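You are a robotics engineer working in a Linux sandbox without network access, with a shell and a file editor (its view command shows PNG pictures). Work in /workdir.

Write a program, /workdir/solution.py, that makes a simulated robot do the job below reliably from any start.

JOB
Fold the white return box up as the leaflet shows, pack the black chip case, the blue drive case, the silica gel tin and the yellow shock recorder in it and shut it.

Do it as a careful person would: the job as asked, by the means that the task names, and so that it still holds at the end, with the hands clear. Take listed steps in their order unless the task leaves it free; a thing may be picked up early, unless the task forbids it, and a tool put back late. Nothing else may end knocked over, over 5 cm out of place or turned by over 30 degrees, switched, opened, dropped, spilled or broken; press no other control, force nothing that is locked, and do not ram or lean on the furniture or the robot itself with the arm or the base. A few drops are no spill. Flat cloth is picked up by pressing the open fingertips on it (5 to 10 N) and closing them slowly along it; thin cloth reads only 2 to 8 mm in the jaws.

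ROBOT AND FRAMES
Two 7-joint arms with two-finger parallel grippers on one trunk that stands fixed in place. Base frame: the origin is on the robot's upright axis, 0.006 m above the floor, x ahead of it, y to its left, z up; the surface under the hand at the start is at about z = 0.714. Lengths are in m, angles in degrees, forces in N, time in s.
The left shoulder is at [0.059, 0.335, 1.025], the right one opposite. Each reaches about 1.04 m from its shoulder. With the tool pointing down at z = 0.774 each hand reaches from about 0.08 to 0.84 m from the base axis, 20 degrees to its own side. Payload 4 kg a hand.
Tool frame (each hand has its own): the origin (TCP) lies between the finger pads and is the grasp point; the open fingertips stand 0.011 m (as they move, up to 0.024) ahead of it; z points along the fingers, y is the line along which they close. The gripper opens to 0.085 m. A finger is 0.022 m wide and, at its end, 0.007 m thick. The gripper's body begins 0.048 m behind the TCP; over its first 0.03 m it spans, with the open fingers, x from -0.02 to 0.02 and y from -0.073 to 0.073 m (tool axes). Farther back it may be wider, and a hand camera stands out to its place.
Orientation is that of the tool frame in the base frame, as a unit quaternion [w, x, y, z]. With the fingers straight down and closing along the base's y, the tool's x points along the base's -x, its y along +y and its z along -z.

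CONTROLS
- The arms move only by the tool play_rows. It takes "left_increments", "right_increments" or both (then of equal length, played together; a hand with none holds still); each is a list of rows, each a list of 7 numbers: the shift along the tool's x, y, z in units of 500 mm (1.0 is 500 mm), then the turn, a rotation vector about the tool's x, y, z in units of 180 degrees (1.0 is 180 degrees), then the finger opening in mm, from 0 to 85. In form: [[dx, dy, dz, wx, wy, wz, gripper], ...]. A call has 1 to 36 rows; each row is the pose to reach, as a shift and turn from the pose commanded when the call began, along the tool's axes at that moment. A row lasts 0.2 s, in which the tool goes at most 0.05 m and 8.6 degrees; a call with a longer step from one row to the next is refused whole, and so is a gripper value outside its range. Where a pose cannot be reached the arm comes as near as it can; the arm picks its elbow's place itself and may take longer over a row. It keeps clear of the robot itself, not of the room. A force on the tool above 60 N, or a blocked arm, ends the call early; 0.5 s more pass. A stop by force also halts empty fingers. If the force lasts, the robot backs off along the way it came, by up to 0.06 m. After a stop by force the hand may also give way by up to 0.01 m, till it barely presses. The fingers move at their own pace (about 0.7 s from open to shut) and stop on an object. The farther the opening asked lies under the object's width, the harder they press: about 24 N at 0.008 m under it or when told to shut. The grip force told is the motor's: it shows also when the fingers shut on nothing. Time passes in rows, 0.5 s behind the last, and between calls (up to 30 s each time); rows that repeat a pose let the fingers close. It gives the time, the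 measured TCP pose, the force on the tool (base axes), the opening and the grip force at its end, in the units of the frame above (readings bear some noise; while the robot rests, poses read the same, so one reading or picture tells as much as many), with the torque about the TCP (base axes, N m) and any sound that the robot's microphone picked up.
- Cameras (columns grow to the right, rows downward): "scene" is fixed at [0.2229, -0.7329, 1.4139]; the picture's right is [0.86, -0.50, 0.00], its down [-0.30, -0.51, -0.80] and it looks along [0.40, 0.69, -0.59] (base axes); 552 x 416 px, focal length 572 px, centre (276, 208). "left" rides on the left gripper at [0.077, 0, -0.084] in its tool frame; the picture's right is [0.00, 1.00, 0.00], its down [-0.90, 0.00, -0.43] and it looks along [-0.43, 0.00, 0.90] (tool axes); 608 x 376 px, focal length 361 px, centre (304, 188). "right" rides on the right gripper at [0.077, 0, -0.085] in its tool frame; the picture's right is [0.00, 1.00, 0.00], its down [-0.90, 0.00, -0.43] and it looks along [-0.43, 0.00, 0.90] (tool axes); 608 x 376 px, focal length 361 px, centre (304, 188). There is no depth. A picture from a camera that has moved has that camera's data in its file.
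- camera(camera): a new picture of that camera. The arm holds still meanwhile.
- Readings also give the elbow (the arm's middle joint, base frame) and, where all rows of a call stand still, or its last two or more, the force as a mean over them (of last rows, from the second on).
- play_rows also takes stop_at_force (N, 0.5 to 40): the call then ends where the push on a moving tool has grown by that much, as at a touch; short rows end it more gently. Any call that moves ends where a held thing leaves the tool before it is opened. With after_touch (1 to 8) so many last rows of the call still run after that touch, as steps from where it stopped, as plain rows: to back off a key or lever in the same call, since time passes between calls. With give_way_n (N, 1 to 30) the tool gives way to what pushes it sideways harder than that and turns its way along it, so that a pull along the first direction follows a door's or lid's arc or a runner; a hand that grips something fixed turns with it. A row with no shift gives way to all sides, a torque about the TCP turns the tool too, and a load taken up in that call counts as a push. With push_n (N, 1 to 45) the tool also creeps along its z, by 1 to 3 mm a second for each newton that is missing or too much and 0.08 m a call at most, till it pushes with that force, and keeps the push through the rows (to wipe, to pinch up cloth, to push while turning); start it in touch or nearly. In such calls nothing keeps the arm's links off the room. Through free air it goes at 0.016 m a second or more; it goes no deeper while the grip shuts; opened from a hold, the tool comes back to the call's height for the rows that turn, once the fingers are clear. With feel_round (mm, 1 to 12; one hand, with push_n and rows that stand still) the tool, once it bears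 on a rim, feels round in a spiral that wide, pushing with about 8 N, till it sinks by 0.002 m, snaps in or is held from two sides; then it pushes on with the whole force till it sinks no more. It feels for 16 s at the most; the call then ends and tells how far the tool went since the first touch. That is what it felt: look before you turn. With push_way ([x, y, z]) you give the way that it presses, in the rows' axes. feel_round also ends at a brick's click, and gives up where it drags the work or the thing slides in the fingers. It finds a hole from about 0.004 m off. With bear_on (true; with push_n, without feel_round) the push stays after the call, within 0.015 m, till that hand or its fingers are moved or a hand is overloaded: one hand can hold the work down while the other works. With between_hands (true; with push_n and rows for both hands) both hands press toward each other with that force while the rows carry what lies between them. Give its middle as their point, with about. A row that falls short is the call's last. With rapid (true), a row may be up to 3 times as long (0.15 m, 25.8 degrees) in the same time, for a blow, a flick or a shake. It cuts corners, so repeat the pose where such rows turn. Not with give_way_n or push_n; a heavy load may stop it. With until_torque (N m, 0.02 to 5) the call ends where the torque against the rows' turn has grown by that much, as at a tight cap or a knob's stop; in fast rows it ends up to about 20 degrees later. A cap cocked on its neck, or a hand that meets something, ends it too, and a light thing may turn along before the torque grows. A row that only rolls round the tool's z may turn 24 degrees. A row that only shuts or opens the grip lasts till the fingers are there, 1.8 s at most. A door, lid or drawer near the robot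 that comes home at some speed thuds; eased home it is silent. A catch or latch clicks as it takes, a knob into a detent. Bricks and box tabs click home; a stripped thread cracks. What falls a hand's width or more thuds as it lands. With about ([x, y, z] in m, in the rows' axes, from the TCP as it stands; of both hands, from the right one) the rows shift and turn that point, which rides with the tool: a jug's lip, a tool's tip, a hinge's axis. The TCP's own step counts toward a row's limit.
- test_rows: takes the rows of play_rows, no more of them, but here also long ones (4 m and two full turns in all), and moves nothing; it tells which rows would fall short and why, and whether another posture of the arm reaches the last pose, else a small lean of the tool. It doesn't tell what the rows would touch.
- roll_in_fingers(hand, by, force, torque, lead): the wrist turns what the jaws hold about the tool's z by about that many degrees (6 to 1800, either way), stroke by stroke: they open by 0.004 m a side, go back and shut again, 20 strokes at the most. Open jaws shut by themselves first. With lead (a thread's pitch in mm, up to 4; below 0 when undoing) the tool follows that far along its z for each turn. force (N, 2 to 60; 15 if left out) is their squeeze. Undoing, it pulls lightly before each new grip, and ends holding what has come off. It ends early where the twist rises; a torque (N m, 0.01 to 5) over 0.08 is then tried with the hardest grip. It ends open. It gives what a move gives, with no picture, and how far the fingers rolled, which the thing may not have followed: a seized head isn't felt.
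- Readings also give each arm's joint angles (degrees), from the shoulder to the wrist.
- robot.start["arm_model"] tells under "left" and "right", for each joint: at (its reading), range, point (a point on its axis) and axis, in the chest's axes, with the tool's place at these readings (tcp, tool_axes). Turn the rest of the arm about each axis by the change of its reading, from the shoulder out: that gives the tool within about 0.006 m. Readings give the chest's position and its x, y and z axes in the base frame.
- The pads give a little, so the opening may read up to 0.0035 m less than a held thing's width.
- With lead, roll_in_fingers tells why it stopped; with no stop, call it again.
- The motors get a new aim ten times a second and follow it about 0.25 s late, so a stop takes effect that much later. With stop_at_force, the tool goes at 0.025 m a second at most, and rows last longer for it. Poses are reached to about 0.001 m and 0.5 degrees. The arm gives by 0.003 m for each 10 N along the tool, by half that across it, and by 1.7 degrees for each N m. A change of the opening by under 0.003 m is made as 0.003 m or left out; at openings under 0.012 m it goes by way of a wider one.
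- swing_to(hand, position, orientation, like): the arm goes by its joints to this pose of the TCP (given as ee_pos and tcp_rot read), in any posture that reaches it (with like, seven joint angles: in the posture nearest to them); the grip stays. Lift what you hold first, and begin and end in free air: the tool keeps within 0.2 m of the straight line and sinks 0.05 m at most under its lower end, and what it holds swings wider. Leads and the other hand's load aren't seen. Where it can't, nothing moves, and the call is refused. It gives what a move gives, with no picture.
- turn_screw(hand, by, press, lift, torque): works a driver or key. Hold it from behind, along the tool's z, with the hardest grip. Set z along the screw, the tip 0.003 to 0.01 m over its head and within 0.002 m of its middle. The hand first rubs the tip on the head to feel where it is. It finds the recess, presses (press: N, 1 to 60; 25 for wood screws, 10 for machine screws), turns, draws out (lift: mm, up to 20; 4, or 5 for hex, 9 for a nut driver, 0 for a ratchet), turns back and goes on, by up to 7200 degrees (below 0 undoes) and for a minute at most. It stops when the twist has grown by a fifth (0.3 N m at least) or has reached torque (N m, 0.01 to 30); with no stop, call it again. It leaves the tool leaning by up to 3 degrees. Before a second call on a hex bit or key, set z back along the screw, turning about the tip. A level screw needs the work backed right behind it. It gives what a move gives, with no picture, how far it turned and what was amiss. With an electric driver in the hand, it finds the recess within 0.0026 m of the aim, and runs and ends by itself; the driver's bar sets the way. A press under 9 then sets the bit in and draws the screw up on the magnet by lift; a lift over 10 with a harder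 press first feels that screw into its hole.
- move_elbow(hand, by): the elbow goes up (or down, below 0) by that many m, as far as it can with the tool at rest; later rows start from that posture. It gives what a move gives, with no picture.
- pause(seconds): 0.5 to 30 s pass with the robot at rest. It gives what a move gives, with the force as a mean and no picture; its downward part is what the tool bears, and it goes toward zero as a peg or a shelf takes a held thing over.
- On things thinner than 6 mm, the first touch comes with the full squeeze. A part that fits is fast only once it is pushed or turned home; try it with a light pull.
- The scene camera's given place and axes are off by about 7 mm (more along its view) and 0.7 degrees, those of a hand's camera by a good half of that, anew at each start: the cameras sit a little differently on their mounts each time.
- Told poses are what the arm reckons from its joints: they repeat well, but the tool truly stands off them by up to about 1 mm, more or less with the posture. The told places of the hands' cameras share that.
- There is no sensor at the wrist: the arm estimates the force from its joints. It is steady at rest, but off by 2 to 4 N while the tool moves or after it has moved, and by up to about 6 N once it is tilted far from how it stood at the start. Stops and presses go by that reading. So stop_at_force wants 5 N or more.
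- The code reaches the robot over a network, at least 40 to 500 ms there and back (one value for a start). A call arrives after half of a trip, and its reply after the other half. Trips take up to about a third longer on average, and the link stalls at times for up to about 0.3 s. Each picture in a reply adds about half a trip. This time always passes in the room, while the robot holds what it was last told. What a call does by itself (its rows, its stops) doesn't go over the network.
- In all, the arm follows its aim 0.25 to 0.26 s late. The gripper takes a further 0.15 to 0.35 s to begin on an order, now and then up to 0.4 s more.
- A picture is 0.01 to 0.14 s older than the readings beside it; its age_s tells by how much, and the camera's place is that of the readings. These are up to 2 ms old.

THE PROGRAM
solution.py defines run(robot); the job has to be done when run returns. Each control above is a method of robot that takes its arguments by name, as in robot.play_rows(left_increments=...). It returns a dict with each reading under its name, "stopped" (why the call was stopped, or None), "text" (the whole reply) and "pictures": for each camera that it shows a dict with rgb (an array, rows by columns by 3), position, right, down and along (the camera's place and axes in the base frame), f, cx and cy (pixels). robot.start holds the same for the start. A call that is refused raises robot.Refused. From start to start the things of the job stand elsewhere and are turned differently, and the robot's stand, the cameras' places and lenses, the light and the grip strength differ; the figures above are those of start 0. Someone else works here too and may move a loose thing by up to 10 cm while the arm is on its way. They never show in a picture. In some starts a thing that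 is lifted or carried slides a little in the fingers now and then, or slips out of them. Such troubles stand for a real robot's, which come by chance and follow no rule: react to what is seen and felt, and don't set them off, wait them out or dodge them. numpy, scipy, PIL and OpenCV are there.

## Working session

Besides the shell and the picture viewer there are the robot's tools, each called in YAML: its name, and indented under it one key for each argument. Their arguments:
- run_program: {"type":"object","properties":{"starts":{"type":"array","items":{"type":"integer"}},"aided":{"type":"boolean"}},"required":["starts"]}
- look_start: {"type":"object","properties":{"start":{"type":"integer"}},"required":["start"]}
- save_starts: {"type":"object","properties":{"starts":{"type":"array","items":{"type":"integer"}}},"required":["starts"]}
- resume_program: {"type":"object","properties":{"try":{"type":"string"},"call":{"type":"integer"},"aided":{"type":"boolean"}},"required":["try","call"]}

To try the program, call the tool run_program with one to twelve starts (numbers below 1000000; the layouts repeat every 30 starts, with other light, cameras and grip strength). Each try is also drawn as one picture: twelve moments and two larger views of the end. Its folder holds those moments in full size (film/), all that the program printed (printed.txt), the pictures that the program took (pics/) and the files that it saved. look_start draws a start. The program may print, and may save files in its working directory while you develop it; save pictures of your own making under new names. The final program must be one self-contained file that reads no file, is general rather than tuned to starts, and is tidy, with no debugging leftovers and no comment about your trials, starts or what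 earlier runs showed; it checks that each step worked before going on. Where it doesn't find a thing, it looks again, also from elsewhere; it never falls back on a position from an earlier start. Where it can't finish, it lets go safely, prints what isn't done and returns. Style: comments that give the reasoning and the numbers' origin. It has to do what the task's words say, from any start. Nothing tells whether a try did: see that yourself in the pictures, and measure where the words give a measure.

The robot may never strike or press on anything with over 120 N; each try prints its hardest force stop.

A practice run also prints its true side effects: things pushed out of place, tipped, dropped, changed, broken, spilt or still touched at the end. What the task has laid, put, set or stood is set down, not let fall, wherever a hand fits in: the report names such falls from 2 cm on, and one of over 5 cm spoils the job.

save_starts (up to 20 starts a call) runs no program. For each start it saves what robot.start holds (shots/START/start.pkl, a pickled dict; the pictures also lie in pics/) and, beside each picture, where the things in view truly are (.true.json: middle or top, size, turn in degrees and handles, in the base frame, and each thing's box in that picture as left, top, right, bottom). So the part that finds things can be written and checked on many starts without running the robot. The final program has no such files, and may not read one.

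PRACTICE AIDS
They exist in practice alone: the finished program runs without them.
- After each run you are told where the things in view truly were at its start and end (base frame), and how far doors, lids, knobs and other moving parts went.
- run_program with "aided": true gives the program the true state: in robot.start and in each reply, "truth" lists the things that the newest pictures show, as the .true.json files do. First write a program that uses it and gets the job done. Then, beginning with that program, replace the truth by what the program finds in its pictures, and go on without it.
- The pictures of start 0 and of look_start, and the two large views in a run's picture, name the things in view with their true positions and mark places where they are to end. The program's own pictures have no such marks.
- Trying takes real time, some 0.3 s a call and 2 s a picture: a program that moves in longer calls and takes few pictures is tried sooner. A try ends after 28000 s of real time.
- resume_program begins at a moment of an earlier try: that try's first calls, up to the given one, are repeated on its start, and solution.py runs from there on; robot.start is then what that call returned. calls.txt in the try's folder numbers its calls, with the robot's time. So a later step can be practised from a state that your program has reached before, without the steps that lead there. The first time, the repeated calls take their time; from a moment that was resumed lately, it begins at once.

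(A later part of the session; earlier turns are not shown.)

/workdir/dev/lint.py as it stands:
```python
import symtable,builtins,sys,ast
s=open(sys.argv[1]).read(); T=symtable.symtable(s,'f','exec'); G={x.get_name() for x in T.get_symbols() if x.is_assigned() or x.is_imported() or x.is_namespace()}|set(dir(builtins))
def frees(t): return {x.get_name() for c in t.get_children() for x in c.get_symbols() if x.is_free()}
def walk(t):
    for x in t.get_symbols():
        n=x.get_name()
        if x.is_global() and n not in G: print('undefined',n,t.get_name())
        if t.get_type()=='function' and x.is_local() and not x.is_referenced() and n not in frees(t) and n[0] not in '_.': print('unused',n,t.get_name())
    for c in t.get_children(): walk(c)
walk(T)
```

```bash
cd /workdir && cat src/*.py > solution.py && python3 dev/lint.py solution.py | grep -i undefined; awk 'length>120' solution.py; python3 -c "exec(open('solution.py').read())" && cp solution.py tmp/final_v5.py && wc -l solution.py
```

```text
1957 solution.py
```

run_program:
  starts: [253,265,260,240,241,242,243,244,245,246]

```text
start 253: the program ran to its end; ended at 844 s after 374 calls; force stops 0; side effects: none; picture: runs/099_start253/film.png
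truly, at the start (base frame, m): white return box middle [0.502, -0.002, 0.725], turned -29.0 degrees; black chip case middle [0.652, -0.205, 0.732], turned -30.0 degrees; white return box inside top [0.503, -0.001, 0.727], turned -29.0 degrees; blue drive case middle [0.705, -0.131, 0.732], turned -58.0 degrees; silica gel tin middle [0.762, -0.054, 0.732], turned -61.0 degrees; yellow shock recorder middle [0.811, 0.036, 0.733], turned -49.0 degrees; white return box left lid wing middle [0.507, 0.249, 0.725], turned to 0.0 degrees (shut 90.0, open 0.0); white return box left back ear middle [0.445, 0.157, 0.725], turned to 0.0 degrees (shut 90.0, open 0.0); white return box inner wall middle [0.421, -0.151, 0.725], turned to -0.0 degrees (shut 90.0, open 0.0); white return box lid middle [0.608, 0.19, 0.725], turned to -0.0 degrees (shut 90.0, open 0.0); white return box back wall middle [0.556, 0.096, 0.725], turned to -0.0 degrees (shut 90.0, open 0.0); white return box right front ear middle [0.56, -0.162, 0.725], turned to -0.0 degrees (shut 90.0, open 0.0); white return box wall top middle [0.435, -0.126, 0.725], turned to -0.0 degrees (shut 90.0, open 0.0); white return box front wall middle [0.449, -0.101, 0.725], turned to -0.0 degrees (shut 90.0, open 0.0); white return box left side middle [0.391, 0.059, 0.725], turned to 0.0 degrees (shut 90.0, open 0.0); white return box lid flap middle [0.657, 0.28, 0.725], turned to 0.0 degrees (shut 90.0, open 0.0)
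truly, at the end (base frame, m): white return box middle [0.458, 0.006, 0.725], turned -61.0 degrees; black chip case middle [0.515, -0.014, 0.735], turned -63.0 degrees; white return box inside top [0.459, 0.006, 0.727], turned -61.0 degrees; blue drive case middle [0.418, 0.026, 0.735], turned -62.0 degrees; silica gel tin middle [0.455, -0.044, 0.735], turned -58.0 degrees; yellow shock recorder middle [0.48, 0.055, 0.736], turned 27.0 degrees; white return box lid middle [0.464, 0.009, 0.776], turned to 92.4 degrees (shut 90.0, open 0.0); white return box right lid wing middle [0.508, -0.077, 0.756], turned to 90.8 degrees (shut 90.0, open 0.0); white return box wall top middle [0.385, -0.036, 0.777], turned to 86.4 degrees (shut 90.0, open 0.0); white return box right side middle [0.507, -0.082, 0.751], turned to 91.4 degrees (shut 90.0, open 0.0); white return box lid flap middle [0.392, -0.032, 0.755], turned to 87.4 degrees (shut 90.0, open 0.0); white return box inner wall middle [0.388, -0.034, 0.752], turned to 92.8 degrees (shut 90.0, open 0.0); white return box front wall middle [0.382, -0.037, 0.751], turned to 89.5 degrees (shut 90.0, open 0.0); white return box right back ear middle [0.564, -0.017, 0.75], turned to 92.7 degrees (shut 90.0, open 0.0); white return box back wall middle [0.534, 0.049, 0.751], turned to 87.8 degrees (shut 90.0, open 0.0); white return box left lid wing middle [0.413, 0.091, 0.756], turned to 91.3 degrees (shut 90.0, open 0.0)
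truly, parts that move: white return box left lid wing turns from 90 (shut) to 0 (open) degrees: 0 at the start, 0 to 152.7 on the way, 91.3 at the end; white return box left back ear turns from 90 (shut) to 0 (open) degrees: 0 at the start, -61.8 to 161.2 on the way, 92.7 at the end; white return box inner wall turns from 90 (shut) to 0 (open) degrees: -0 at the start, -0 to 111.1 on the way, 92.8 at the end; white return box lid turns from 90 (shut) to 0 (open) degrees: -0 at the start, -0.8 to 92.4 on the way, 92.4 at the end; white return box back wall turns from 90 (shut) to 0 (open) degrees: -0 at the start, -0.2 to 90.6 on the way, 87.8 at the end; white return box right front ear turns from 90 (shut) to 0 (open) degrees: -0 at the start, -69.4 to 158.1 on the way, 89.6 at the end; white return box wall top turns from 90 (shut) to 0 (open) degrees: -0 at the start, -3.7 to 91.1 on the way, 86.4 at the end; white return box front wall turns from 90 (shut) to 0 (open) degrees: -0 at the start, -0 to 90.5 on the way, 89.5 at the end
The box is folded, packed and shut.

start 265: the program ran to its end; ended at 931 s after 347 calls; force stops 0; side effects: none; picture: runs/099_start265/film.png
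truly, at the start (base frame, m): white return box middle [0.47, 0.092, 0.725], turned -65.0 degrees; black chip case middle [0.416, -0.175, 0.732], turned -61.0 degrees; white return box inside top [0.472, 0.093, 0.726], turned -65.0 degrees; blue drive case middle [0.503, -0.124, 0.732], turned 20.0 degrees; silica gel tin middle [0.647, -0.091, 0.732], turned 100.0 degrees; yellow shock recorder middle [0.743, -0.01, 0.732], turned -72.0 degrees; white return box back wall middle [0.572, 0.14, 0.725], turned to -0.0 degrees (shut 90.0, open 0.0); white return box left back ear middle [0.517, 0.254, 0.725], turned to 0.0 degrees (shut 90.0, open 0.0); white return box left side middle [0.416, 0.207, 0.725], turned to 0.0 degrees (shut 90.0, open 0.0); white return box lid middle [0.669, 0.185, 0.725], turned to 0.0 degrees (shut 90.0, open 0.0); white return box left lid wing middle [0.622, 0.293, 0.725], turned to 0.0 degrees (shut 90.0, open 0.0); white return box right back ear middle [0.626, 0.025, 0.725], turned to 0.0 degrees (shut 90.0, open 0.0); white return box right side middle [0.525, -0.023, 0.725], turned to 0.0 degrees (shut 90.0, open 0.0); white return box front wall middle [0.369, 0.044, 0.725], turned to -0.0 degrees (shut 90.0, open 0.0); white return box right front ear middle [0.423, -0.071, 0.725], turned to -0.0 degrees (shut 90.0, open 0.0); white return box left front ear middle [0.314, 0.159, 0.725], turned to -0.0 degrees (shut 90.0, open 0.0)
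truly, at the end (base frame, m): white return box middle [0.446, 0.097, 0.725], turned -65.0 degrees; black chip case middle [0.411, 0.121, 0.735], turned -67.0 degrees; white return box inside top [0.448, 0.097, 0.726], turned -65.0 degrees; blue drive case middle [0.501, 0.071, 0.735], turned 21.0 degrees; silica gel tin middle [0.44, 0.05, 0.735], turned 113.0 degrees; yellow shock recorder middle [0.474, 0.145, 0.735], turned 21.0 degrees; white return box lid middle [0.452, 0.1, 0.775], turned to 93.0 degrees (shut 90.0, open 0.0); white return box right lid wing middle [0.49, 0.01, 0.755], turned to 90.7 degrees (shut 90.0, open 0.0); white return box wall top middle [0.37, 0.062, 0.776], turned to 85.9 degrees (shut 90.0, open 0.0); white return box right side middle [0.488, 0.005, 0.751], turned to 91.4 degrees (shut 90.0, open 0.0); white return box lid flap middle [0.378, 0.065, 0.752], turned to 86.8 degrees (shut 90.0, open 0.0); white return box inner wall middle [0.374, 0.064, 0.751], turned to 93.2 degrees (shut 90.0, open 0.0); white return box front wall middle [0.367, 0.061, 0.751], turned to 89.5 degrees (shut 90.0, open 0.0); white return box right back ear middle [0.551, 0.065, 0.75], turned to 92.9 degrees (shut 90.0, open 0.0); white return box back wall middle [0.526, 0.133, 0.751], turned to 87.8 degrees (shut 90.0, open 0.0); white return box left lid wing middle [0.41, 0.186, 0.755], turned to 91.9 degrees (shut 90.0, open 0.0)
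truly, parts that move: white return box back wall turns from 90 (shut) to 0 (open) degrees: -0 at the start, -0.1 to 90.6 on the way, 87.8 at the end; white return box left back ear turns from 90 (shut) to 0 (open) degrees: 0 at the start, -68.2 to 161.4 on the way, 93 at the end; white return box left side turns from 90 (shut) to 0 (open) degrees: 0 at the start, 0 to 157.7 on the way, 91.5 at the end; white return box lid turns from 90 (shut) to 0 (open) degrees: 0 at the start, -0.8 to 93 on the way, 93 at the end; white return box left lid wing turns from 90 (shut) to 0 (open) degrees: 0 at the start, -0.1 to 153.5 on the way, 91.9 at the end; white return box right back ear turns from 90 (shut) to 0 (open) degrees: 0 at the start, -72.1 to 162.2 on the way, 92.9 at the end; white return box right side turns from 90 (shut) to 0 (open) degrees: 0 at the start, 0 to 158.9 on the way, 91.4 at the end; white return box front wall turns from 90 (shut) to 0 (open) degrees: -0 at the start, -0 to 90.5 on the way, 89.5 at the end
The box is folded, packed and shut.

start 260: the program ran to its end; ended at 1074 s after 476 calls; force stops 0; side effects: none; picture: runs/099_start260/film.png
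truly, at the start (base frame, m): white return box middle [0.566, 0.117, 0.715], turned -51.0 degrees; black chip case middle [0.558, -0.153, 0.722], turned 141.0 degrees; white return box inside top [0.567, 0.118, 0.717], turned -51.0 degrees; blue drive case middle [0.752, -0.054, 0.722], turned -26.0 degrees; silica gel tin middle [0.666, -0.088, 0.722], turned 140.0 degrees; yellow shock recorder middle [0.829, -0.013, 0.723], turned 17.0 degrees; white return box left side middle [0.487, 0.216, 0.715], turned to 0.0 degrees (shut 90.0, open 0.0); white return box left back ear middle [0.574, 0.286, 0.715], turned to 0.0 degrees (shut 90.0, open 0.0); white return box left front ear middle [0.399, 0.146, 0.715], turned to -0.0 degrees (shut 90.0, open 0.0); white return box back wall middle [0.654, 0.187, 0.715], turned to -0.0 degrees (shut 90.0, open 0.0); white return box front wall middle [0.478, 0.047, 0.715], turned to -0.0 degrees (shut 90.0, open 0.0); white return box wall top middle [0.456, 0.029, 0.715], turned to -0.0 degrees (shut 90.0, open 0.0); white return box inner wall middle [0.434, 0.011, 0.715], turned to -0.0 degrees (shut 90.0, open 0.0); white return box right front ear middle [0.558, -0.052, 0.715], turned to -0.0 degrees (shut 90.0, open 0.0); white return box right side middle [0.646, 0.018, 0.715], turned to 0.0 degrees (shut 90.0, open 0.0); white return box left lid wing middle [0.667, 0.347, 0.715], turned to 0.0 degrees (shut 90.0, open 0.0)
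truly, at the end (base frame, m): white return box middle [0.522, -0.02, 0.715], turned -66.0 degrees; black chip case middle [0.512, -0.069, 0.725], turned 113.0 degrees; white return box inside top [0.523, -0.019, 0.717], turned -66.0 degrees; blue drive case middle [0.482, 0.003, 0.725], turned -68.0 degrees; silica gel tin middle [0.546, 0.028, 0.725], turned 113.0 degrees; yellow shock recorder middle [0.575, -0.045, 0.726], turned 22.0 degrees; white return box lid middle [0.528, -0.017, 0.766], turned to 92.5 degrees (shut 90.0, open 0.0); white return box right lid wing middle [0.564, -0.107, 0.746], turned to 91.9 degrees (shut 90.0, open 0.0); white return box wall top middle [0.445, -0.054, 0.767], turned to 86.5 degrees (shut 90.0, open 0.0); white return box right side middle [0.563, -0.112, 0.741], turned to 91.4 degrees (shut 90.0, open 0.0); white return box lid flap middle [0.453, -0.051, 0.744], turned to 87.3 degrees (shut 90.0, open 0.0); white return box inner wall middle [0.449, -0.052, 0.742], turned to 92.7 degrees (shut 90.0, open 0.0); white return box front wall middle [0.442, -0.055, 0.741], turned to 89.5 degrees (shut 90.0, open 0.0); white return box right back ear middle [0.625, -0.053, 0.74], turned to 94.2 degrees (shut 90.0, open 0.0); white return box back wall middle [0.602, 0.016, 0.741], turned to 87.9 degrees (shut 90.0, open 0.0); white return box left lid wing middle [0.486, 0.07, 0.746], turned to 90.9 degrees (shut 90.0, open 0.0)
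truly, parts that move: white return box left side turns from 90 (shut) to 0 (open) degrees: 0 at the start, 0 to 158 on the way, 91.4 at the end; white return box left back ear turns from 90 (shut) to 0 (open) degrees: 0 at the start, -69.4 to 160.6 on the way, 94 at the end; white return box left front ear turns from 90 (shut) to 0 (open) degrees: -0 at the start, -69.4 to 154.5 on the way, 89.6 at the end; white return box back wall turns from 90 (shut) to 0 (open) degrees: -0 at the start, -0.6 to 90.7 on the way, 87.9 at the end; white return box front wall turns from 90 (shut) to 0 (open) degrees: -0 at the start, -0.2 to 90.5 on the way, 89.5 at the end; white return box wall top turns from 90 (shut) to 0 (open) degrees: -0 at the start, -6.3 to 91.8 on the way, 86.5 at the end; white return box inner wall turns from 90 (shut) to 0 (open) degrees: -0 at the start, -0 to 110.4 on the way, 92.7 at the end; white return box right front ear turns from 90 (shut) to 0 (open) degrees: -0 at the start, -70.2 to 156.9 on the way, 89.6 at the end
Trouble: the right back ear stands at 79 degrees
The box is folded, packed and shut.

start 240: the program ran to its end; ended at 877 s after 362 calls; force stops 0; side effects: none; picture: runs/099_start240/film.png
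truly, at the start (base frame, m): white return box middle [0.49, 0.116, 0.714], turned -70.0 degrees; black chip case middle [0.264, -0.03, 0.721], turned 170.0 degrees; white return box inside top [0.491, 0.117, 0.716], turned -70.0 degrees; blue drive case middle [0.385, -0.071, 0.721], turned -51.0 degrees; silica gel tin middle [0.48, -0.089, 0.721], turned -90.0 degrees; yellow shock recorder middle [0.584, -0.086, 0.722], turned 43.0 degrees; folded blue t-shirt middle [0.453, -0.313, 0.742], turned -89.0 degrees; folded blue t-shirt middle [0.47, -0.308, 0.722], turned -92.0 degrees; white return box right front ear middle [0.428, -0.042, 0.714], turned to -0.0 degrees (shut 90.0, open 0.0); white return box right side middle [0.534, -0.003, 0.714], turned to 0.0 degrees (shut 90.0, open 0.0); white return box left side middle [0.446, 0.236, 0.714], turned to 0.0 degrees (shut 90.0, open 0.0); white return box left back ear middle [0.55, 0.274, 0.714], turned to 0.0 degrees (shut 90.0, open 0.0); white return box back wall middle [0.595, 0.155, 0.714], turned to -0.0 degrees (shut 90.0, open 0.0); white return box right back ear middle [0.639, 0.036, 0.714], turned to 0.0 degrees (shut 90.0, open 0.0); return box leaflet middle [0.816, -0.271, 0.846], turned -89.0 degrees; white return box left front ear middle [0.34, 0.196, 0.714], turned to -0.0 degrees (shut 90.0, open 0.0)
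truly, at the end (base frame, m): white return box middle [0.448, 0.117, 0.714], turned -64.0 degrees; black chip case middle [0.499, 0.096, 0.724], turned -157.0 degrees; white return box inside top [0.45, 0.118, 0.716], turned -64.0 degrees; blue drive case middle [0.41, 0.139, 0.724], turned -66.0 degrees; silica gel tin middle [0.442, 0.071, 0.724], turned -98.0 degrees; yellow shock recorder middle [0.472, 0.166, 0.725], turned 23.0 degrees; white return box lid middle [0.455, 0.12, 0.764], turned to 93.3 degrees (shut 90.0, open 0.0); white return box right lid wing middle [0.495, 0.032, 0.744], turned to 91.3 degrees (shut 90.0, open 0.0); white return box wall top middle [0.373, 0.08, 0.766], turned to 86.4 degrees (shut 90.0, open 0.0); white return box right side middle [0.493, 0.026, 0.74], turned to 91.4 degrees (shut 90.0, open 0.0); white return box lid flap middle [0.381, 0.084, 0.742], turned to 86.4 degrees (shut 90.0, open 0.0); white return box inner wall middle [0.377, 0.082, 0.741], turned to 92.7 degrees (shut 90.0, open 0.0); white return box front wall middle [0.371, 0.079, 0.74], turned to 89.5 degrees (shut 90.0, open 0.0); white return box right back ear middle [0.555, 0.088, 0.739], turned to 90.8 degrees (shut 90.0, open 0.0); white return box back wall middle [0.527, 0.155, 0.74], turned to 87.6 degrees (shut 90.0, open 0.0); white return box left lid wing middle [0.41, 0.205, 0.744], turned to 91.9 degrees (shut 90.0, open 0.0)
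truly, parts that move: white return box right front ear turns from 90 (shut) to 0 (open) degrees: -0 at the start, -73.2 to 155.6 on the way, 89.6 at the end; white return box right side turns from 90 (shut) to 0 (open) degrees: 0 at the start, 0 to 159.2 on the way, 91.4 at the end; white return box left side turns from 90 (shut) to 0 (open) degrees: 0 at the start, 0 to 157.7 on the way, 91.5 at the end; white return box left back ear turns from 90 (shut) to 0 (open) degrees: 0 at the start, -68.4 to 161.3 on the way, 90.8 at the end; white return box back wall turns from 90 (shut) to 0 (open) degrees: -0 at the start, -0.3 to 90.7 on the way, 87.6 at the end; white return box right back ear turns from 90 (shut) to 0 (open) degrees: 0 at the start, -73.2 to 166 on the way, 90.8 at the end; white return box left front ear turns from 90 (shut) to 0 (open) degrees: -0 at the start, -68.4 to 157.6 on the way, 89.6 at the end; white return box front wall turns from 90 (shut) to 0 (open) degrees: -0 at the start, -0 to 90.5 on the way, 89.5 at the end
The box is folded, packed and shut.

start 241: the program ran to its end; ended at 626 s after 297 calls; force stops 0; side effects: none; picture: runs/099_start241/film.png
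truly, at the start (base frame, m): white return box middle [0.486, 0.099, 0.72], turned -76.0 degrees; black chip case middle [0.339, -0.102, 0.727], turned 12.0 degrees; white return box inside top [0.488, 0.1, 0.722], turned -76.0 degrees; blue drive case middle [0.448, -0.104, 0.727], turned -80.0 degrees; silica gel tin middle [0.687, -0.011, 0.727], turned 63.0 degrees; yellow shock recorder middle [0.613, -0.062, 0.728], turned -71.0 degrees; folded blue t-shirt middle [0.56, -0.306, 0.748], turned -74.0 degrees; folded blue t-shirt middle [0.575, -0.297, 0.728], turned -77.0 degrees; white return box right side middle [0.517, -0.024, 0.72], turned to 0.0 degrees (shut 90.0, open 0.0); white return box right front ear middle [0.408, -0.051, 0.72], turned to -0.0 degrees (shut 90.0, open 0.0); white return box left side middle [0.455, 0.223, 0.72], turned to 0.0 degrees (shut 90.0, open 0.0); white return box left back ear middle [0.564, 0.25, 0.72], turned to 0.0 degrees (shut 90.0, open 0.0); white return box back wall middle [0.595, 0.127, 0.72], turned to -0.0 degrees (shut 90.0, open 0.0); white return box right back ear middle [0.625, 0.003, 0.72], turned to 0.0 degrees (shut 90.0, open 0.0); white return box left front ear middle [0.346, 0.195, 0.72], turned to -0.0 degrees (shut 90.0, open 0.0); white return box front wall middle [0.377, 0.072, 0.72], turned to -0.0 degrees (shut 90.0, open 0.0)
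truly, at the end (base frame, m): white return box middle [0.456, 0.133, 0.72], turned -75.0 degrees; black chip case middle [0.503, 0.104, 0.73], turned 15.0 degrees; white return box inside top [0.458, 0.133, 0.722], turned -75.0 degrees; blue drive case middle [0.436, 0.047, 0.755], turned -84.0 degrees; silica gel tin middle [0.687, -0.011, 0.727], turned 63.0 degrees; yellow shock recorder middle [0.613, -0.062, 0.728], turned -71.0 degrees; white return box left side middle [0.43, 0.23, 0.746], turned to 91.5 degrees (shut 90.0, open 0.0); white return box right side middle [0.482, 0.035, 0.746], turned to 91.5 degrees (shut 90.0, open 0.0); white return box left back ear middle [0.517, 0.224, 0.745], turned to 93.1 degrees (shut 90.0, open 0.0); white return box wall top middle [0.375, 0.111, 0.771], turned to 90.2 degrees (shut 90.0, open 0.0); folded blue t-shirt middle [0.56, -0.306, 0.748], turned -74.0 degrees; folded blue t-shirt middle [0.575, -0.297, 0.728], turned -77.0 degrees; white return box front wall middle [0.372, 0.111, 0.746], turned to 89.5 degrees (shut 90.0, open 0.0); white return box inner wall middle [0.379, 0.112, 0.746], turned to 89.0 degrees (shut 90.0, open 0.0); white return box right back ear middle [0.553, 0.084, 0.745], turned to 94.3 degrees (shut 90.0, open 0.0); white return box left lid wing middle [0.642, 0.303, 0.72], turned to 0.1 degrees (shut 90.0, open 0.0)
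truly, parts that move: white return box right side turns from 90 (shut) to 0 (open) degrees: 0 at the start, 0 to 158.7 on the way, 91.5 at the end; white return box right front ear turns from 90 (shut) to 0 (open) degrees: -0 at the start, -71.5 to 156.3 on the way, 89.6 at the end; white return box left side turns from 90 (shut) to 0 (open) degrees: 0 at the start, 0 to 158.7 on the way, 91.5 at the end; white return box left back ear turns from 90 (shut) to 0 (open) degrees: 0 at the start, -71.6 to 160.1 on the way, 93.1 at the end; white return box back wall turns from 90 (shut) to 0 (open) degrees: -0 at the start, -0.1 to -0 on the way, 0 at the end; white return box right back ear turns from 90 (shut) to 0 (open) degrees: 0 at the start, -71.5 to 161.8 on the way, 94.3 at the end; white return box left front ear turns from 90 (shut) to 0 (open) degrees: -0 at the start, -71.6 to 155.8 on the way, 89.6 at the end; white return box front wall turns from 90 (shut) to 0 (open) degrees: -0 at the start, -0 to 90.5 on the way, 89.5 at the end
Trouble: stopped in row 13 (right hand): the held thing left the tool; the commanded pose is now the measured one
Trouble: the blue drive case is not found
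Trouble: the blue drive case is not found
Trouble: the blue drive case is not found
Not done: packing the blue drive case, packing the silica gel tin, packing the yellow shock recorder, raising the back wall and the lid, folding the wings and the flap, shutting the lid

start 242: the program ran to its end; ended at 770 s after 361 calls; force stops 0; side effects: none; picture: runs/099_start242/film.png
truly, at the start (base frame, m): white return box middle [0.455, 0.093, 0.722], turned -108.0 degrees; black chip case middle [0.319, -0.086, 0.729], turned 50.0 degrees; white return box inside top [0.457, 0.093, 0.723], turned -108.0 degrees; blue drive case middle [0.407, -0.105, 0.729], turned 33.0 degrees; silica gel tin middle [0.521, -0.13, 0.729], turned -87.0 degrees; yellow shock recorder middle [0.585, -0.141, 0.729], turned -95.0 degrees; folded blue t-shirt middle [0.436, -0.342, 0.749], turned -99.0 degrees; folded blue t-shirt middle [0.454, -0.34, 0.729], turned -101.0 degrees; return box leaflet middle [0.792, -0.375, 0.853], turned -97.0 degrees; white return box left side middle [0.493, 0.214, 0.722], turned to 0.0 degrees (shut 90.0, open 0.0); white return box left back ear middle [0.6, 0.18, 0.722], turned to 0.0 degrees (shut 90.0, open 0.0); white return box right lid wing middle [0.632, -0.086, 0.722], turned to 0.0 degrees (shut 90.0, open 0.0); white return box back wall middle [0.562, 0.059, 0.722], turned to -0.0 degrees (shut 90.0, open 0.0); white return box right back ear middle [0.523, -0.062, 0.722], turned to 0.0 degrees (shut 90.0, open 0.0); white return box left front ear middle [0.386, 0.248, 0.722], turned to -0.0 degrees (shut 90.0, open 0.0); white return box front wall middle [0.348, 0.127, 0.722], turned to -0.0 degrees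 (shut 90.0, open 0.0)
truly, at the end (base frame, m): white return box middle [0.443, 0.105, 0.722], turned -77.0 degrees; black chip case middle [0.474, 0.145, 0.732], turned 101.0 degrees; white return box inside top [0.444, 0.106, 0.723], turned -77.0 degrees; blue drive case middle [0.423, 0.056, 0.732], turned 103.0 degrees; silica gel tin middle [0.407, 0.135, 0.732], turned -75.0 degrees; yellow shock recorder middle [0.487, 0.068, 0.732], turned -170.0 degrees; white return box lid middle [0.449, 0.107, 0.771], turned to 93.2 degrees (shut 90.0, open 0.0); white return box right lid wing middle [0.469, 0.012, 0.751], turned to 91.5 degrees (shut 90.0, open 0.0); white return box wall top middle [0.361, 0.086, 0.773], turned to 85.9 degrees (shut 90.0, open 0.0); white return box right side middle [0.466, 0.007, 0.747], turned to 91.4 degrees (shut 90.0, open 0.0); white return box lid flap middle [0.369, 0.088, 0.748], turned to 86.6 degrees (shut 90.0, open 0.0); white return box inner wall middle [0.365, 0.087, 0.748], turned to 93.3 degrees (shut 90.0, open 0.0); white return box front wall middle [0.358, 0.085, 0.747], turned to 89.5 degrees (shut 90.0, open 0.0); white return box right back ear middle [0.539, 0.054, 0.746], turned to 93.2 degrees (shut 90.0, open 0.0); white return box back wall middle [0.528, 0.125, 0.747], turned to 87.9 degrees (shut 90.0, open 0.0); white return box left lid wing middle [0.424, 0.2, 0.751], turned to 91.4 degrees (shut 90.0, open 0.0)
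truly, parts that move: white return box left side turns from 90 (shut) to 0 (open) degrees: 0 at the start, 0 to 158.9 on the way, 91.5 at the end; white return box left back ear turns from 90 (shut) to 0 (open) degrees: 0 at the start, -72.3 to 160.9 on the way, 93.2 at the end; white return box right lid wing turns from 90 (shut) to 0 (open) degrees: 0 at the start, 0 to 153.1 on the way, 91.5 at the end; white return box back wall turns from 90 (shut) to 0 (open) degrees: -0 at the start, -0.9 to 90.6 on the way, 87.9 at the end; white return box right back ear turns from 90 (shut) to 0 (open) degrees: 0 at the start, -71.5 to 162.4 on the way, 93.2 at the end; white return box left front ear turns from 90 (shut) to 0 (open) degrees: -0 at the start, -72.3 to 156.9 on the way, 89.6 at the end; white return box front wall turns from 90 (shut) to 0 (open) degrees: -0 at the start, -0 to 90.5 on the way, 89.5 at the end; white return box right side turns from 90 (shut) to 0 (open) degrees: 0 at the start, 0 to 158.7 on the way, 91.4 at the end
The box is folded, packed and shut.

start 243: the program ran to its end; ended at 824 s after 370 calls; force stops 0; side effects: none; picture: runs/099_start243/film.png
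truly, at the start (base frame, m): white return box middle [0.45, 0.243, 0.716], turned -100.0 degrees; black chip case middle [0.288, -0.021, 0.723], turned 115.0 degrees; white return box inside top [0.452, 0.243, 0.718], turned -100.0 degrees; blue drive case middle [0.377, 0.02, 0.723], turned 119.0 degrees; silica gel tin middle [0.462, 0.034, 0.723], turned -180.0 degrees; yellow shock recorder middle [0.628, 0.002, 0.724], turned -127.0 degrees; white return box left side middle [0.471, 0.369, 0.716], turned to 0.0 degrees (shut 90.0, open 0.0); white return box left back ear middle [0.581, 0.35, 0.716], turned to 0.0 degrees (shut 90.0, open 0.0); white return box back wall middle [0.561, 0.224, 0.716], turned to -0.0 degrees (shut 90.0, open 0.0); white return box left front ear middle [0.36, 0.387, 0.716], turned to -0.0 degrees (shut 90.0, open 0.0); white return box left lid wing middle [0.689, 0.321, 0.716], turned to 0.0 degrees (shut 90.0, open 0.0); white return box front wall middle [0.339, 0.262, 0.716], turned to -0.0 degrees (shut 90.0, open 0.0); white return box lid middle [0.666, 0.207, 0.716], turned to 0.0 degrees (shut 90.0, open 0.0); white return box wall top middle [0.311, 0.267, 0.716], turned to -0.0 degrees (shut 90.0, open 0.0); white return box inner wall middle [0.283, 0.272, 0.716], turned to -0.0 degrees (shut 90.0, open 0.0); white return box right side middle [0.429, 0.118, 0.716], turned to 0.0 degrees (shut 90.0, open 0.0)
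truly, at the end (base frame, m): white return box middle [0.421, 0.147, 0.716], turned -65.0 degrees; black chip case middle [0.476, 0.12, 0.726], turned 113.0 degrees; white return box inside top [0.423, 0.148, 0.718], turned -65.0 degrees; blue drive case middle [0.385, 0.171, 0.726], turned 112.0 degrees; silica gel tin middle [0.415, 0.1, 0.726], turned -154.0 degrees; yellow shock recorder middle [0.449, 0.193, 0.727], turned -159.0 degrees; white return box lid middle [0.427, 0.15, 0.766], turned to 93.2 degrees (shut 90.0, open 0.0); white return box right lid wing middle [0.466, 0.061, 0.746], turned to 91.0 degrees (shut 90.0, open 0.0); white return box wall top middle [0.346, 0.111, 0.767], turned to 88.2 degrees (shut 90.0, open 0.0); white return box right side middle [0.464, 0.056, 0.742], turned to 91.4 degrees (shut 90.0, open 0.0); white return box lid flap middle [0.353, 0.115, 0.743], turned to 86.6 degrees (shut 90.0, open 0.0); white return box inner wall middle [0.349, 0.113, 0.742], turned to 91.0 degrees (shut 90.0, open 0.0); white return box front wall middle [0.343, 0.11, 0.742], turned to 89.4 degrees (shut 90.0, open 0.0); white return box right back ear middle [0.526, 0.117, 0.741], turned to 92.6 degrees (shut 90.0, open 0.0); white return box back wall middle [0.5, 0.185, 0.742], turned to 87.8 degrees (shut 90.0, open 0.0); white return box left back ear middle [0.464, 0.248, 0.741], turned to 92.6 degrees (shut 90.0, open 0.0)
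truly, parts that move: white return box left side turns from 90 (shut) to 0 (open) degrees: 0 at the start, 0 to 158.5 on the way, 91.4 at the end; white return box left back ear turns from 90 (shut) to 0 (open) degrees: 0 at the start, -70.9 to 161.6 on the way, 92.6 at the end; white return box back wall turns from 90 (shut) to 0 (open) degrees: -0 at the start, -0.3 to 90.6 on the way, 87.8 at the end; white return box left front ear turns from 90 (shut) to 0 (open) degrees: -0 at the start, -70.9 to 157.3 on the way, 89.6 at the end; white return box left lid wing turns from 90 (shut) to 0 (open) degrees: 0 at the start, -0.2 to 153 on the way, 91.4 at the end; white return box front wall turns from 90 (shut) to 0 (open) degrees: -0 at the start, -0 to 90.5 on the way, 89.4 at the end; white return box lid turns from 90 (shut) to 0 (open) degrees: 0 at the start, -0.7 to 93.2 on the way, 93.2 at the end; white return box wall top turns from 90 (shut) to 0 (open) degrees: -0 at the start, -1.6 to 93.4 on the way, 88.2 at the end
The box is folded, packed and shut.

start 244: the program ran to its end; ended at 747 s after 350 calls; force stops 0; side effects: none; picture: runs/099_start244/film.png
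truly, at the start (base frame, m): white return box middle [0.531, 0.104, 0.716], turned -95.0 degrees; black chip case middle [0.387, -0.111, 0.723], turned -48.0 degrees; white return box inside top [0.533, 0.104, 0.717], turned -95.0 degrees; blue drive case middle [0.495, -0.119, 0.723], turned 122.0 degrees; silica gel tin middle [0.649, -0.119, 0.723], turned -147.0 degrees; yellow shock recorder middle [0.732, -0.121, 0.723], turned 87.0 degrees; folded blue t-shirt middle [0.5, -0.374, 0.743], turned -92.0 degrees; folded blue t-shirt middle [0.518, -0.37, 0.723], turned -95.0 degrees; white return box left side middle [0.542, 0.231, 0.716], turned to 0.0 degrees (shut 90.0, open 0.0); white return box front wall middle [0.42, 0.114, 0.716], turned to -0.0 degrees (shut 90.0, open 0.0); white return box left front ear middle [0.43, 0.241, 0.716], turned to -0.0 degrees (shut 90.0, open 0.0); white return box back wall middle [0.643, 0.095, 0.716], turned to -0.0 degrees (shut 90.0, open 0.0); white return box wall top middle [0.391, 0.116, 0.716], turned to -0.0 degrees (shut 90.0, open 0.0); white return box left back ear middle [0.654, 0.221, 0.716], turned to 0.0 degrees (shut 90.0, open 0.0); white return box inner wall middle [0.363, 0.119, 0.716], turned to -0.0 degrees (shut 90.0, open 0.0); white return box right side middle [0.521, -0.022, 0.716], turned to 0.0 degrees (shut 90.0, open 0.0)
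truly, at the end (base frame, m): white return box middle [0.487, 0.094, 0.716], turned -73.0 degrees; black chip case middle [0.454, 0.123, 0.726], turned 14.0 degrees; white return box inside top [0.489, 0.094, 0.717], turned -73.0 degrees; blue drive case middle [0.472, 0.045, 0.726], turned 105.0 degrees; silica gel tin middle [0.536, 0.062, 0.726], turned -139.0 degrees; yellow shock recorder middle [0.519, 0.137, 0.726], turned 13.0 degrees; white return box right lid wing middle [0.518, 0.002, 0.747], turned to 91.5 degrees (shut 90.0, open 0.0); white return box lid middle [0.494, 0.096, 0.766], turned to 92.4 degrees (shut 90.0, open 0.0); white return box wall top middle [0.407, 0.07, 0.767], turned to 86.5 degrees (shut 90.0, open 0.0); white return box right side middle [0.516, -0.003, 0.741], turned to 91.4 degrees (shut 90.0, open 0.0); white return box lid flap middle [0.415, 0.072, 0.745], turned to 87.3 degrees (shut 90.0, open 0.0); white return box inner wall middle [0.411, 0.071, 0.742], turned to 92.7 degrees (shut 90.0, open 0.0); white return box front wall middle [0.404, 0.069, 0.741], turned to 89.5 degrees (shut 90.0, open 0.0); white return box right back ear middle [0.587, 0.048, 0.74], turned to 92.2 degrees (shut 90.0, open 0.0); white return box back wall middle [0.571, 0.119, 0.741], turned to 87.7 degrees (shut 90.0, open 0.0); white return box left lid wing middle [0.463, 0.187, 0.747], turned to 91.6 degrees (shut 90.0, open 0.0)
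truly, parts that move: white return box left side turns from 90 (shut) to 0 (open) degrees: 0 at the start, 0 to 158.1 on the way, 91.4 at the end; white return box front wall turns from 90 (shut) to 0 (open) degrees: -0 at the start, -0 to 90.5 on the way, 89.5 at the end; white return box left front ear turns from 90 (shut) to 0 (open) degrees: -0 at the start, -69.7 to 156.9 on the way, 89.6 at the end; white return box back wall turns from 90 (shut) to 0 (open) degrees: -0 at the start, -0.2 to 90.6 on the way, 87.7 at the end; white return box wall top turns from 90 (shut) to 0 (open) degrees: -0 at the start, -1.6 to 91.3 on the way, 86.5 at the end; white return box left back ear turns from 90 (shut) to 0 (open) degrees: 0 at the start, -69.7 to 161.3 on the way, 92.2 at the end; white return box inner wall turns from 90 (shut) to 0 (open) degrees: -0 at the start, -0 to 110.3 on the way, 92.7 at the end; white return box right side turns from 90 (shut) to 0 (open) degrees: 0 at the start, 0 to 158.9 on the way, 91.4 at the end
The box is folded, packed and shut.

start 245: the program ran to its end; ended at 916 s after 353 calls; force stops 0; side effects: none; picture: runs/099_start245/film.png
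truly, at the start (base frame, m): white return box middle [0.5, 0.042, 0.722], turned -35.0 degrees; black chip case middle [0.585, -0.192, 0.729], turned -80.0 degrees; white return box inside top [0.501, 0.044, 0.724], turned -35.0 degrees; blue drive case middle [0.666, -0.093, 0.729], turned -62.0 degrees; silica gel tin middle [0.781, -0.054, 0.729], turned -138.0 degrees; yellow shock recorder middle [0.785, 0.101, 0.73], turned 10.0 degrees; white return box left back ear middle [0.461, 0.207, 0.722], turned to 0.0 degrees (shut 90.0, open 0.0); white return box left lid wing middle [0.533, 0.292, 0.722], turned to 0.0 degrees (shut 90.0, open 0.0); white return box back wall middle [0.565, 0.134, 0.722], turned to -0.0 degrees (shut 90.0, open 0.0); white return box inner wall middle [0.402, -0.096, 0.722], turned to -0.0 degrees (shut 90.0, open 0.0); white return box wall top middle [0.419, -0.073, 0.722], turned to -0.0 degrees (shut 90.0, open 0.0); white return box lid middle [0.626, 0.222, 0.722], turned to -0.0 degrees (shut 90.0, open 0.0); white return box left side middle [0.396, 0.116, 0.722], turned to 0.0 degrees (shut 90.0, open 0.0); white return box front wall middle [0.435, -0.049, 0.722], turned to -0.0 degrees (shut 90.0, open 0.0); white return box right front ear middle [0.539, -0.123, 0.722], turned to -0.0 degrees (shut 90.0, open 0.0); white return box lid flap middle [0.686, 0.305, 0.722], turned to 0.0 degrees (shut 90.0, open 0.0)
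truly, at the end (base frame, m): white return box middle [0.453, 0.042, 0.722], turned -60.0 degrees; black chip case middle [0.412, 0.061, 0.732], turned -151.0 degrees; white return box inside top [0.455, 0.043, 0.724], turned -60.0 degrees; blue drive case middle [0.445, -0.008, 0.732], turned -61.0 degrees; silica gel tin middle [0.507, 0.021, 0.732], turned -156.0 degrees; yellow shock recorder middle [0.472, 0.092, 0.733], turned 26.0 degrees; white return box lid middle [0.459, 0.045, 0.773], turned to 92.5 degrees (shut 90.0, open 0.0); white return box right lid wing middle [0.504, -0.04, 0.753], turned to 91.2 degrees (shut 90.0, open 0.0); white return box wall top middle [0.38, 0.001, 0.773], turned to 88.0 degrees (shut 90.0, open 0.0); white return box right side middle [0.503, -0.046, 0.748], turned to 91.4 degrees (shut 90.0, open 0.0); white return box lid flap middle [0.388, 0.005, 0.752], turned to 87.3 degrees (shut 90.0, open 0.0); white return box inner wall middle [0.384, 0.002, 0.748], turned to 91.2 degrees (shut 90.0, open 0.0); white return box front wall middle [0.378, -0.001, 0.748], turned to 89.4 degrees (shut 90.0, open 0.0); white return box right back ear middle [0.56, 0.02, 0.747], turned to 92.0 degrees (shut 90.0, open 0.0); white return box back wall middle [0.529, 0.085, 0.748], turned to 87.7 degrees (shut 90.0, open 0.0); white return box left lid wing middle [0.409, 0.128, 0.753], turned to 91.4 degrees (shut 90.0, open 0.0)
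truly, parts that move: white return box left back ear turns from 90 (shut) to 0 (open) degrees: 0 at the start, -68 to 159.6 on the way, 92 at the end; white return box left lid wing turns from 90 (shut) to 0 (open) degrees: 0 at the start, -0.3 to 152.8 on the way, 91.4 at the end; white return box back wall turns from 90 (shut) to 0 (open) degrees: -0 at the start, -0.3 to 90.6 on the way, 87.7 at the end; white return box inner wall turns from 90 (shut) to 0 (open) degrees: -0 at the start, -0 to 110.4 on the way, 91.2 at the end; white return box wall top turns from 90 (shut) to 0 (open) degrees: -0 at the start, -4.3 to 92.3 on the way, 88 at the end; white return box lid turns from 90 (shut) to 0 (open) degrees: -0 at the start, -0.7 to 92.5 on the way, 92.5 at the end; white return box left side turns from 90 (shut) to 0 (open) degrees: 0 at the start, 0 to 157.6 on the way, 91.4 at the end; white return box front wall turns from 90 (shut) to 0 (open) degrees: -0 at the start, -0 to 90.5 on the way, 89.4 at the end
The box is folded, packed and shut.

start 246: the program ran to its end; ended at 826 s after 348 calls; force stops 0; side effects: none; picture: runs/099_start246/film.png
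truly, at the start (base frame, m): white return box middle [0.568, 0.093, 0.728], turned -99.0 degrees; black chip case middle [0.329, -0.013, 0.735], turned -84.0 degrees; white return box inside top [0.57, 0.092, 0.73], turned -99.0 degrees; blue drive case middle [0.664, -0.119, 0.735], turned 179.0 degrees; silica gel tin middle [0.426, -0.119, 0.735], turned -107.0 degrees; yellow shock recorder middle [0.543, -0.117, 0.736], turned 110.0 degrees; folded blue t-shirt middle [0.467, -0.348, 0.756], turned -96.0 degrees; folded blue t-shirt middle [0.484, -0.345, 0.736], turned -99.0 degrees; white return box inner wall middle [0.4, 0.118, 0.728], turned to -0.0 degrees (shut 90.0, open 0.0); white return box wall top middle [0.429, 0.114, 0.728], turned to -0.0 degrees (shut 90.0, open 0.0); white return box front wall middle [0.457, 0.11, 0.728], turned to -0.0 degrees (shut 90.0, open 0.0); white return box left front ear middle [0.476, 0.235, 0.728], turned to -0.0 degrees (shut 90.0, open 0.0); white return box right side middle [0.549, -0.033, 0.728], turned to 0.0 degrees (shut 90.0, open 0.0); white return box right front ear middle [0.437, -0.016, 0.728], turned to -0.0 degrees (shut 90.0, open 0.0); white return box left side middle [0.587, 0.218, 0.728], turned to 0.0 degrees (shut 90.0, open 0.0); white return box right back ear middle [0.659, -0.05, 0.728], turned to 0.0 degrees (shut 90.0, open 0.0)
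truly, at the end (base frame, m): white return box middle [0.499, 0.059, 0.728], turned -76.0 degrees; black chip case middle [0.471, 0.089, 0.738], turned -79.0 degrees; white return box inside top [0.501, 0.059, 0.73], turned -76.0 degrees; blue drive case middle [0.547, 0.024, 0.738], turned -169.0 degrees; silica gel tin middle [0.485, 0.014, 0.738], turned -77.0 degrees; yellow shock recorder middle [0.535, 0.1, 0.739], turned -169.0 degrees; white return box lid middle [0.506, 0.061, 0.779], turned to 92.9 degrees (shut 90.0, open 0.0); white return box right lid wing middle [0.526, -0.034, 0.759], turned to 91.3 degrees (shut 90.0, open 0.0); white return box wall top middle [0.418, 0.039, 0.78], turned to 89.2 degrees (shut 90.0, open 0.0); white return box right side middle [0.523, -0.039, 0.754], turned to 91.5 degrees (shut 90.0, open 0.0); white return box lid flap middle [0.426, 0.041, 0.757], turned to 86.8 degrees (shut 90.0, open 0.0); white return box inner wall middle [0.422, 0.04, 0.755], turned to 90.0 degrees (shut 90.0, open 0.0); white return box front wall middle [0.415, 0.038, 0.754], turned to 89.4 degrees (shut 90.0, open 0.0); white return box right back ear middle [0.597, 0.009, 0.753], turned to 90.6 degrees (shut 90.0, open 0.0); white return box back wall middle [0.584, 0.08, 0.754], turned to 87.6 degrees (shut 90.0, open 0.0); white return box left lid wing middle [0.479, 0.154, 0.759], turned to 91.3 degrees (shut 90.0, open 0.0)
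truly, parts that move: white return box inner wall turns from 90 (shut) to 0 (open) degrees: -0 at the start, -0 to 109.5 on the way, 90 at the end; white return box wall top turns from 90 (shut) to 0 (open) degrees: -0 at the start, -1.4 to 94.6 on the way, 89.2 at the end; white return box front wall turns from 90 (shut) to 0 (open) degrees: -0 at the start, -0 to 90.5 on the way, 89.4 at the end; white return box left front ear turns from 90 (shut) to 0 (open) degrees: -0 at the start, -70.2 to 156.2 on the way, 89.6 at the end; white return box right side turns from 90 (shut) to 0 (open) degrees: 0 at the start, 0 to 158.3 on the way, 91.5 at the end; white return box right front ear turns from 90 (shut) to 0 (open) degrees: -0 at the start, -70.4 to 156.6 on the way, 89.6 at the end; white return box left side turns from 90 (shut) to 0 (open) degrees: 0 at the start, 0 to 158.3 on the way, 91.5 at the end; white return box right back ear turns from 90 (shut) to 0 (open) degrees: 0 at the start, -70.4 to 164 on the way, 90.6 at the end
The box is folded, packed and shut.
```

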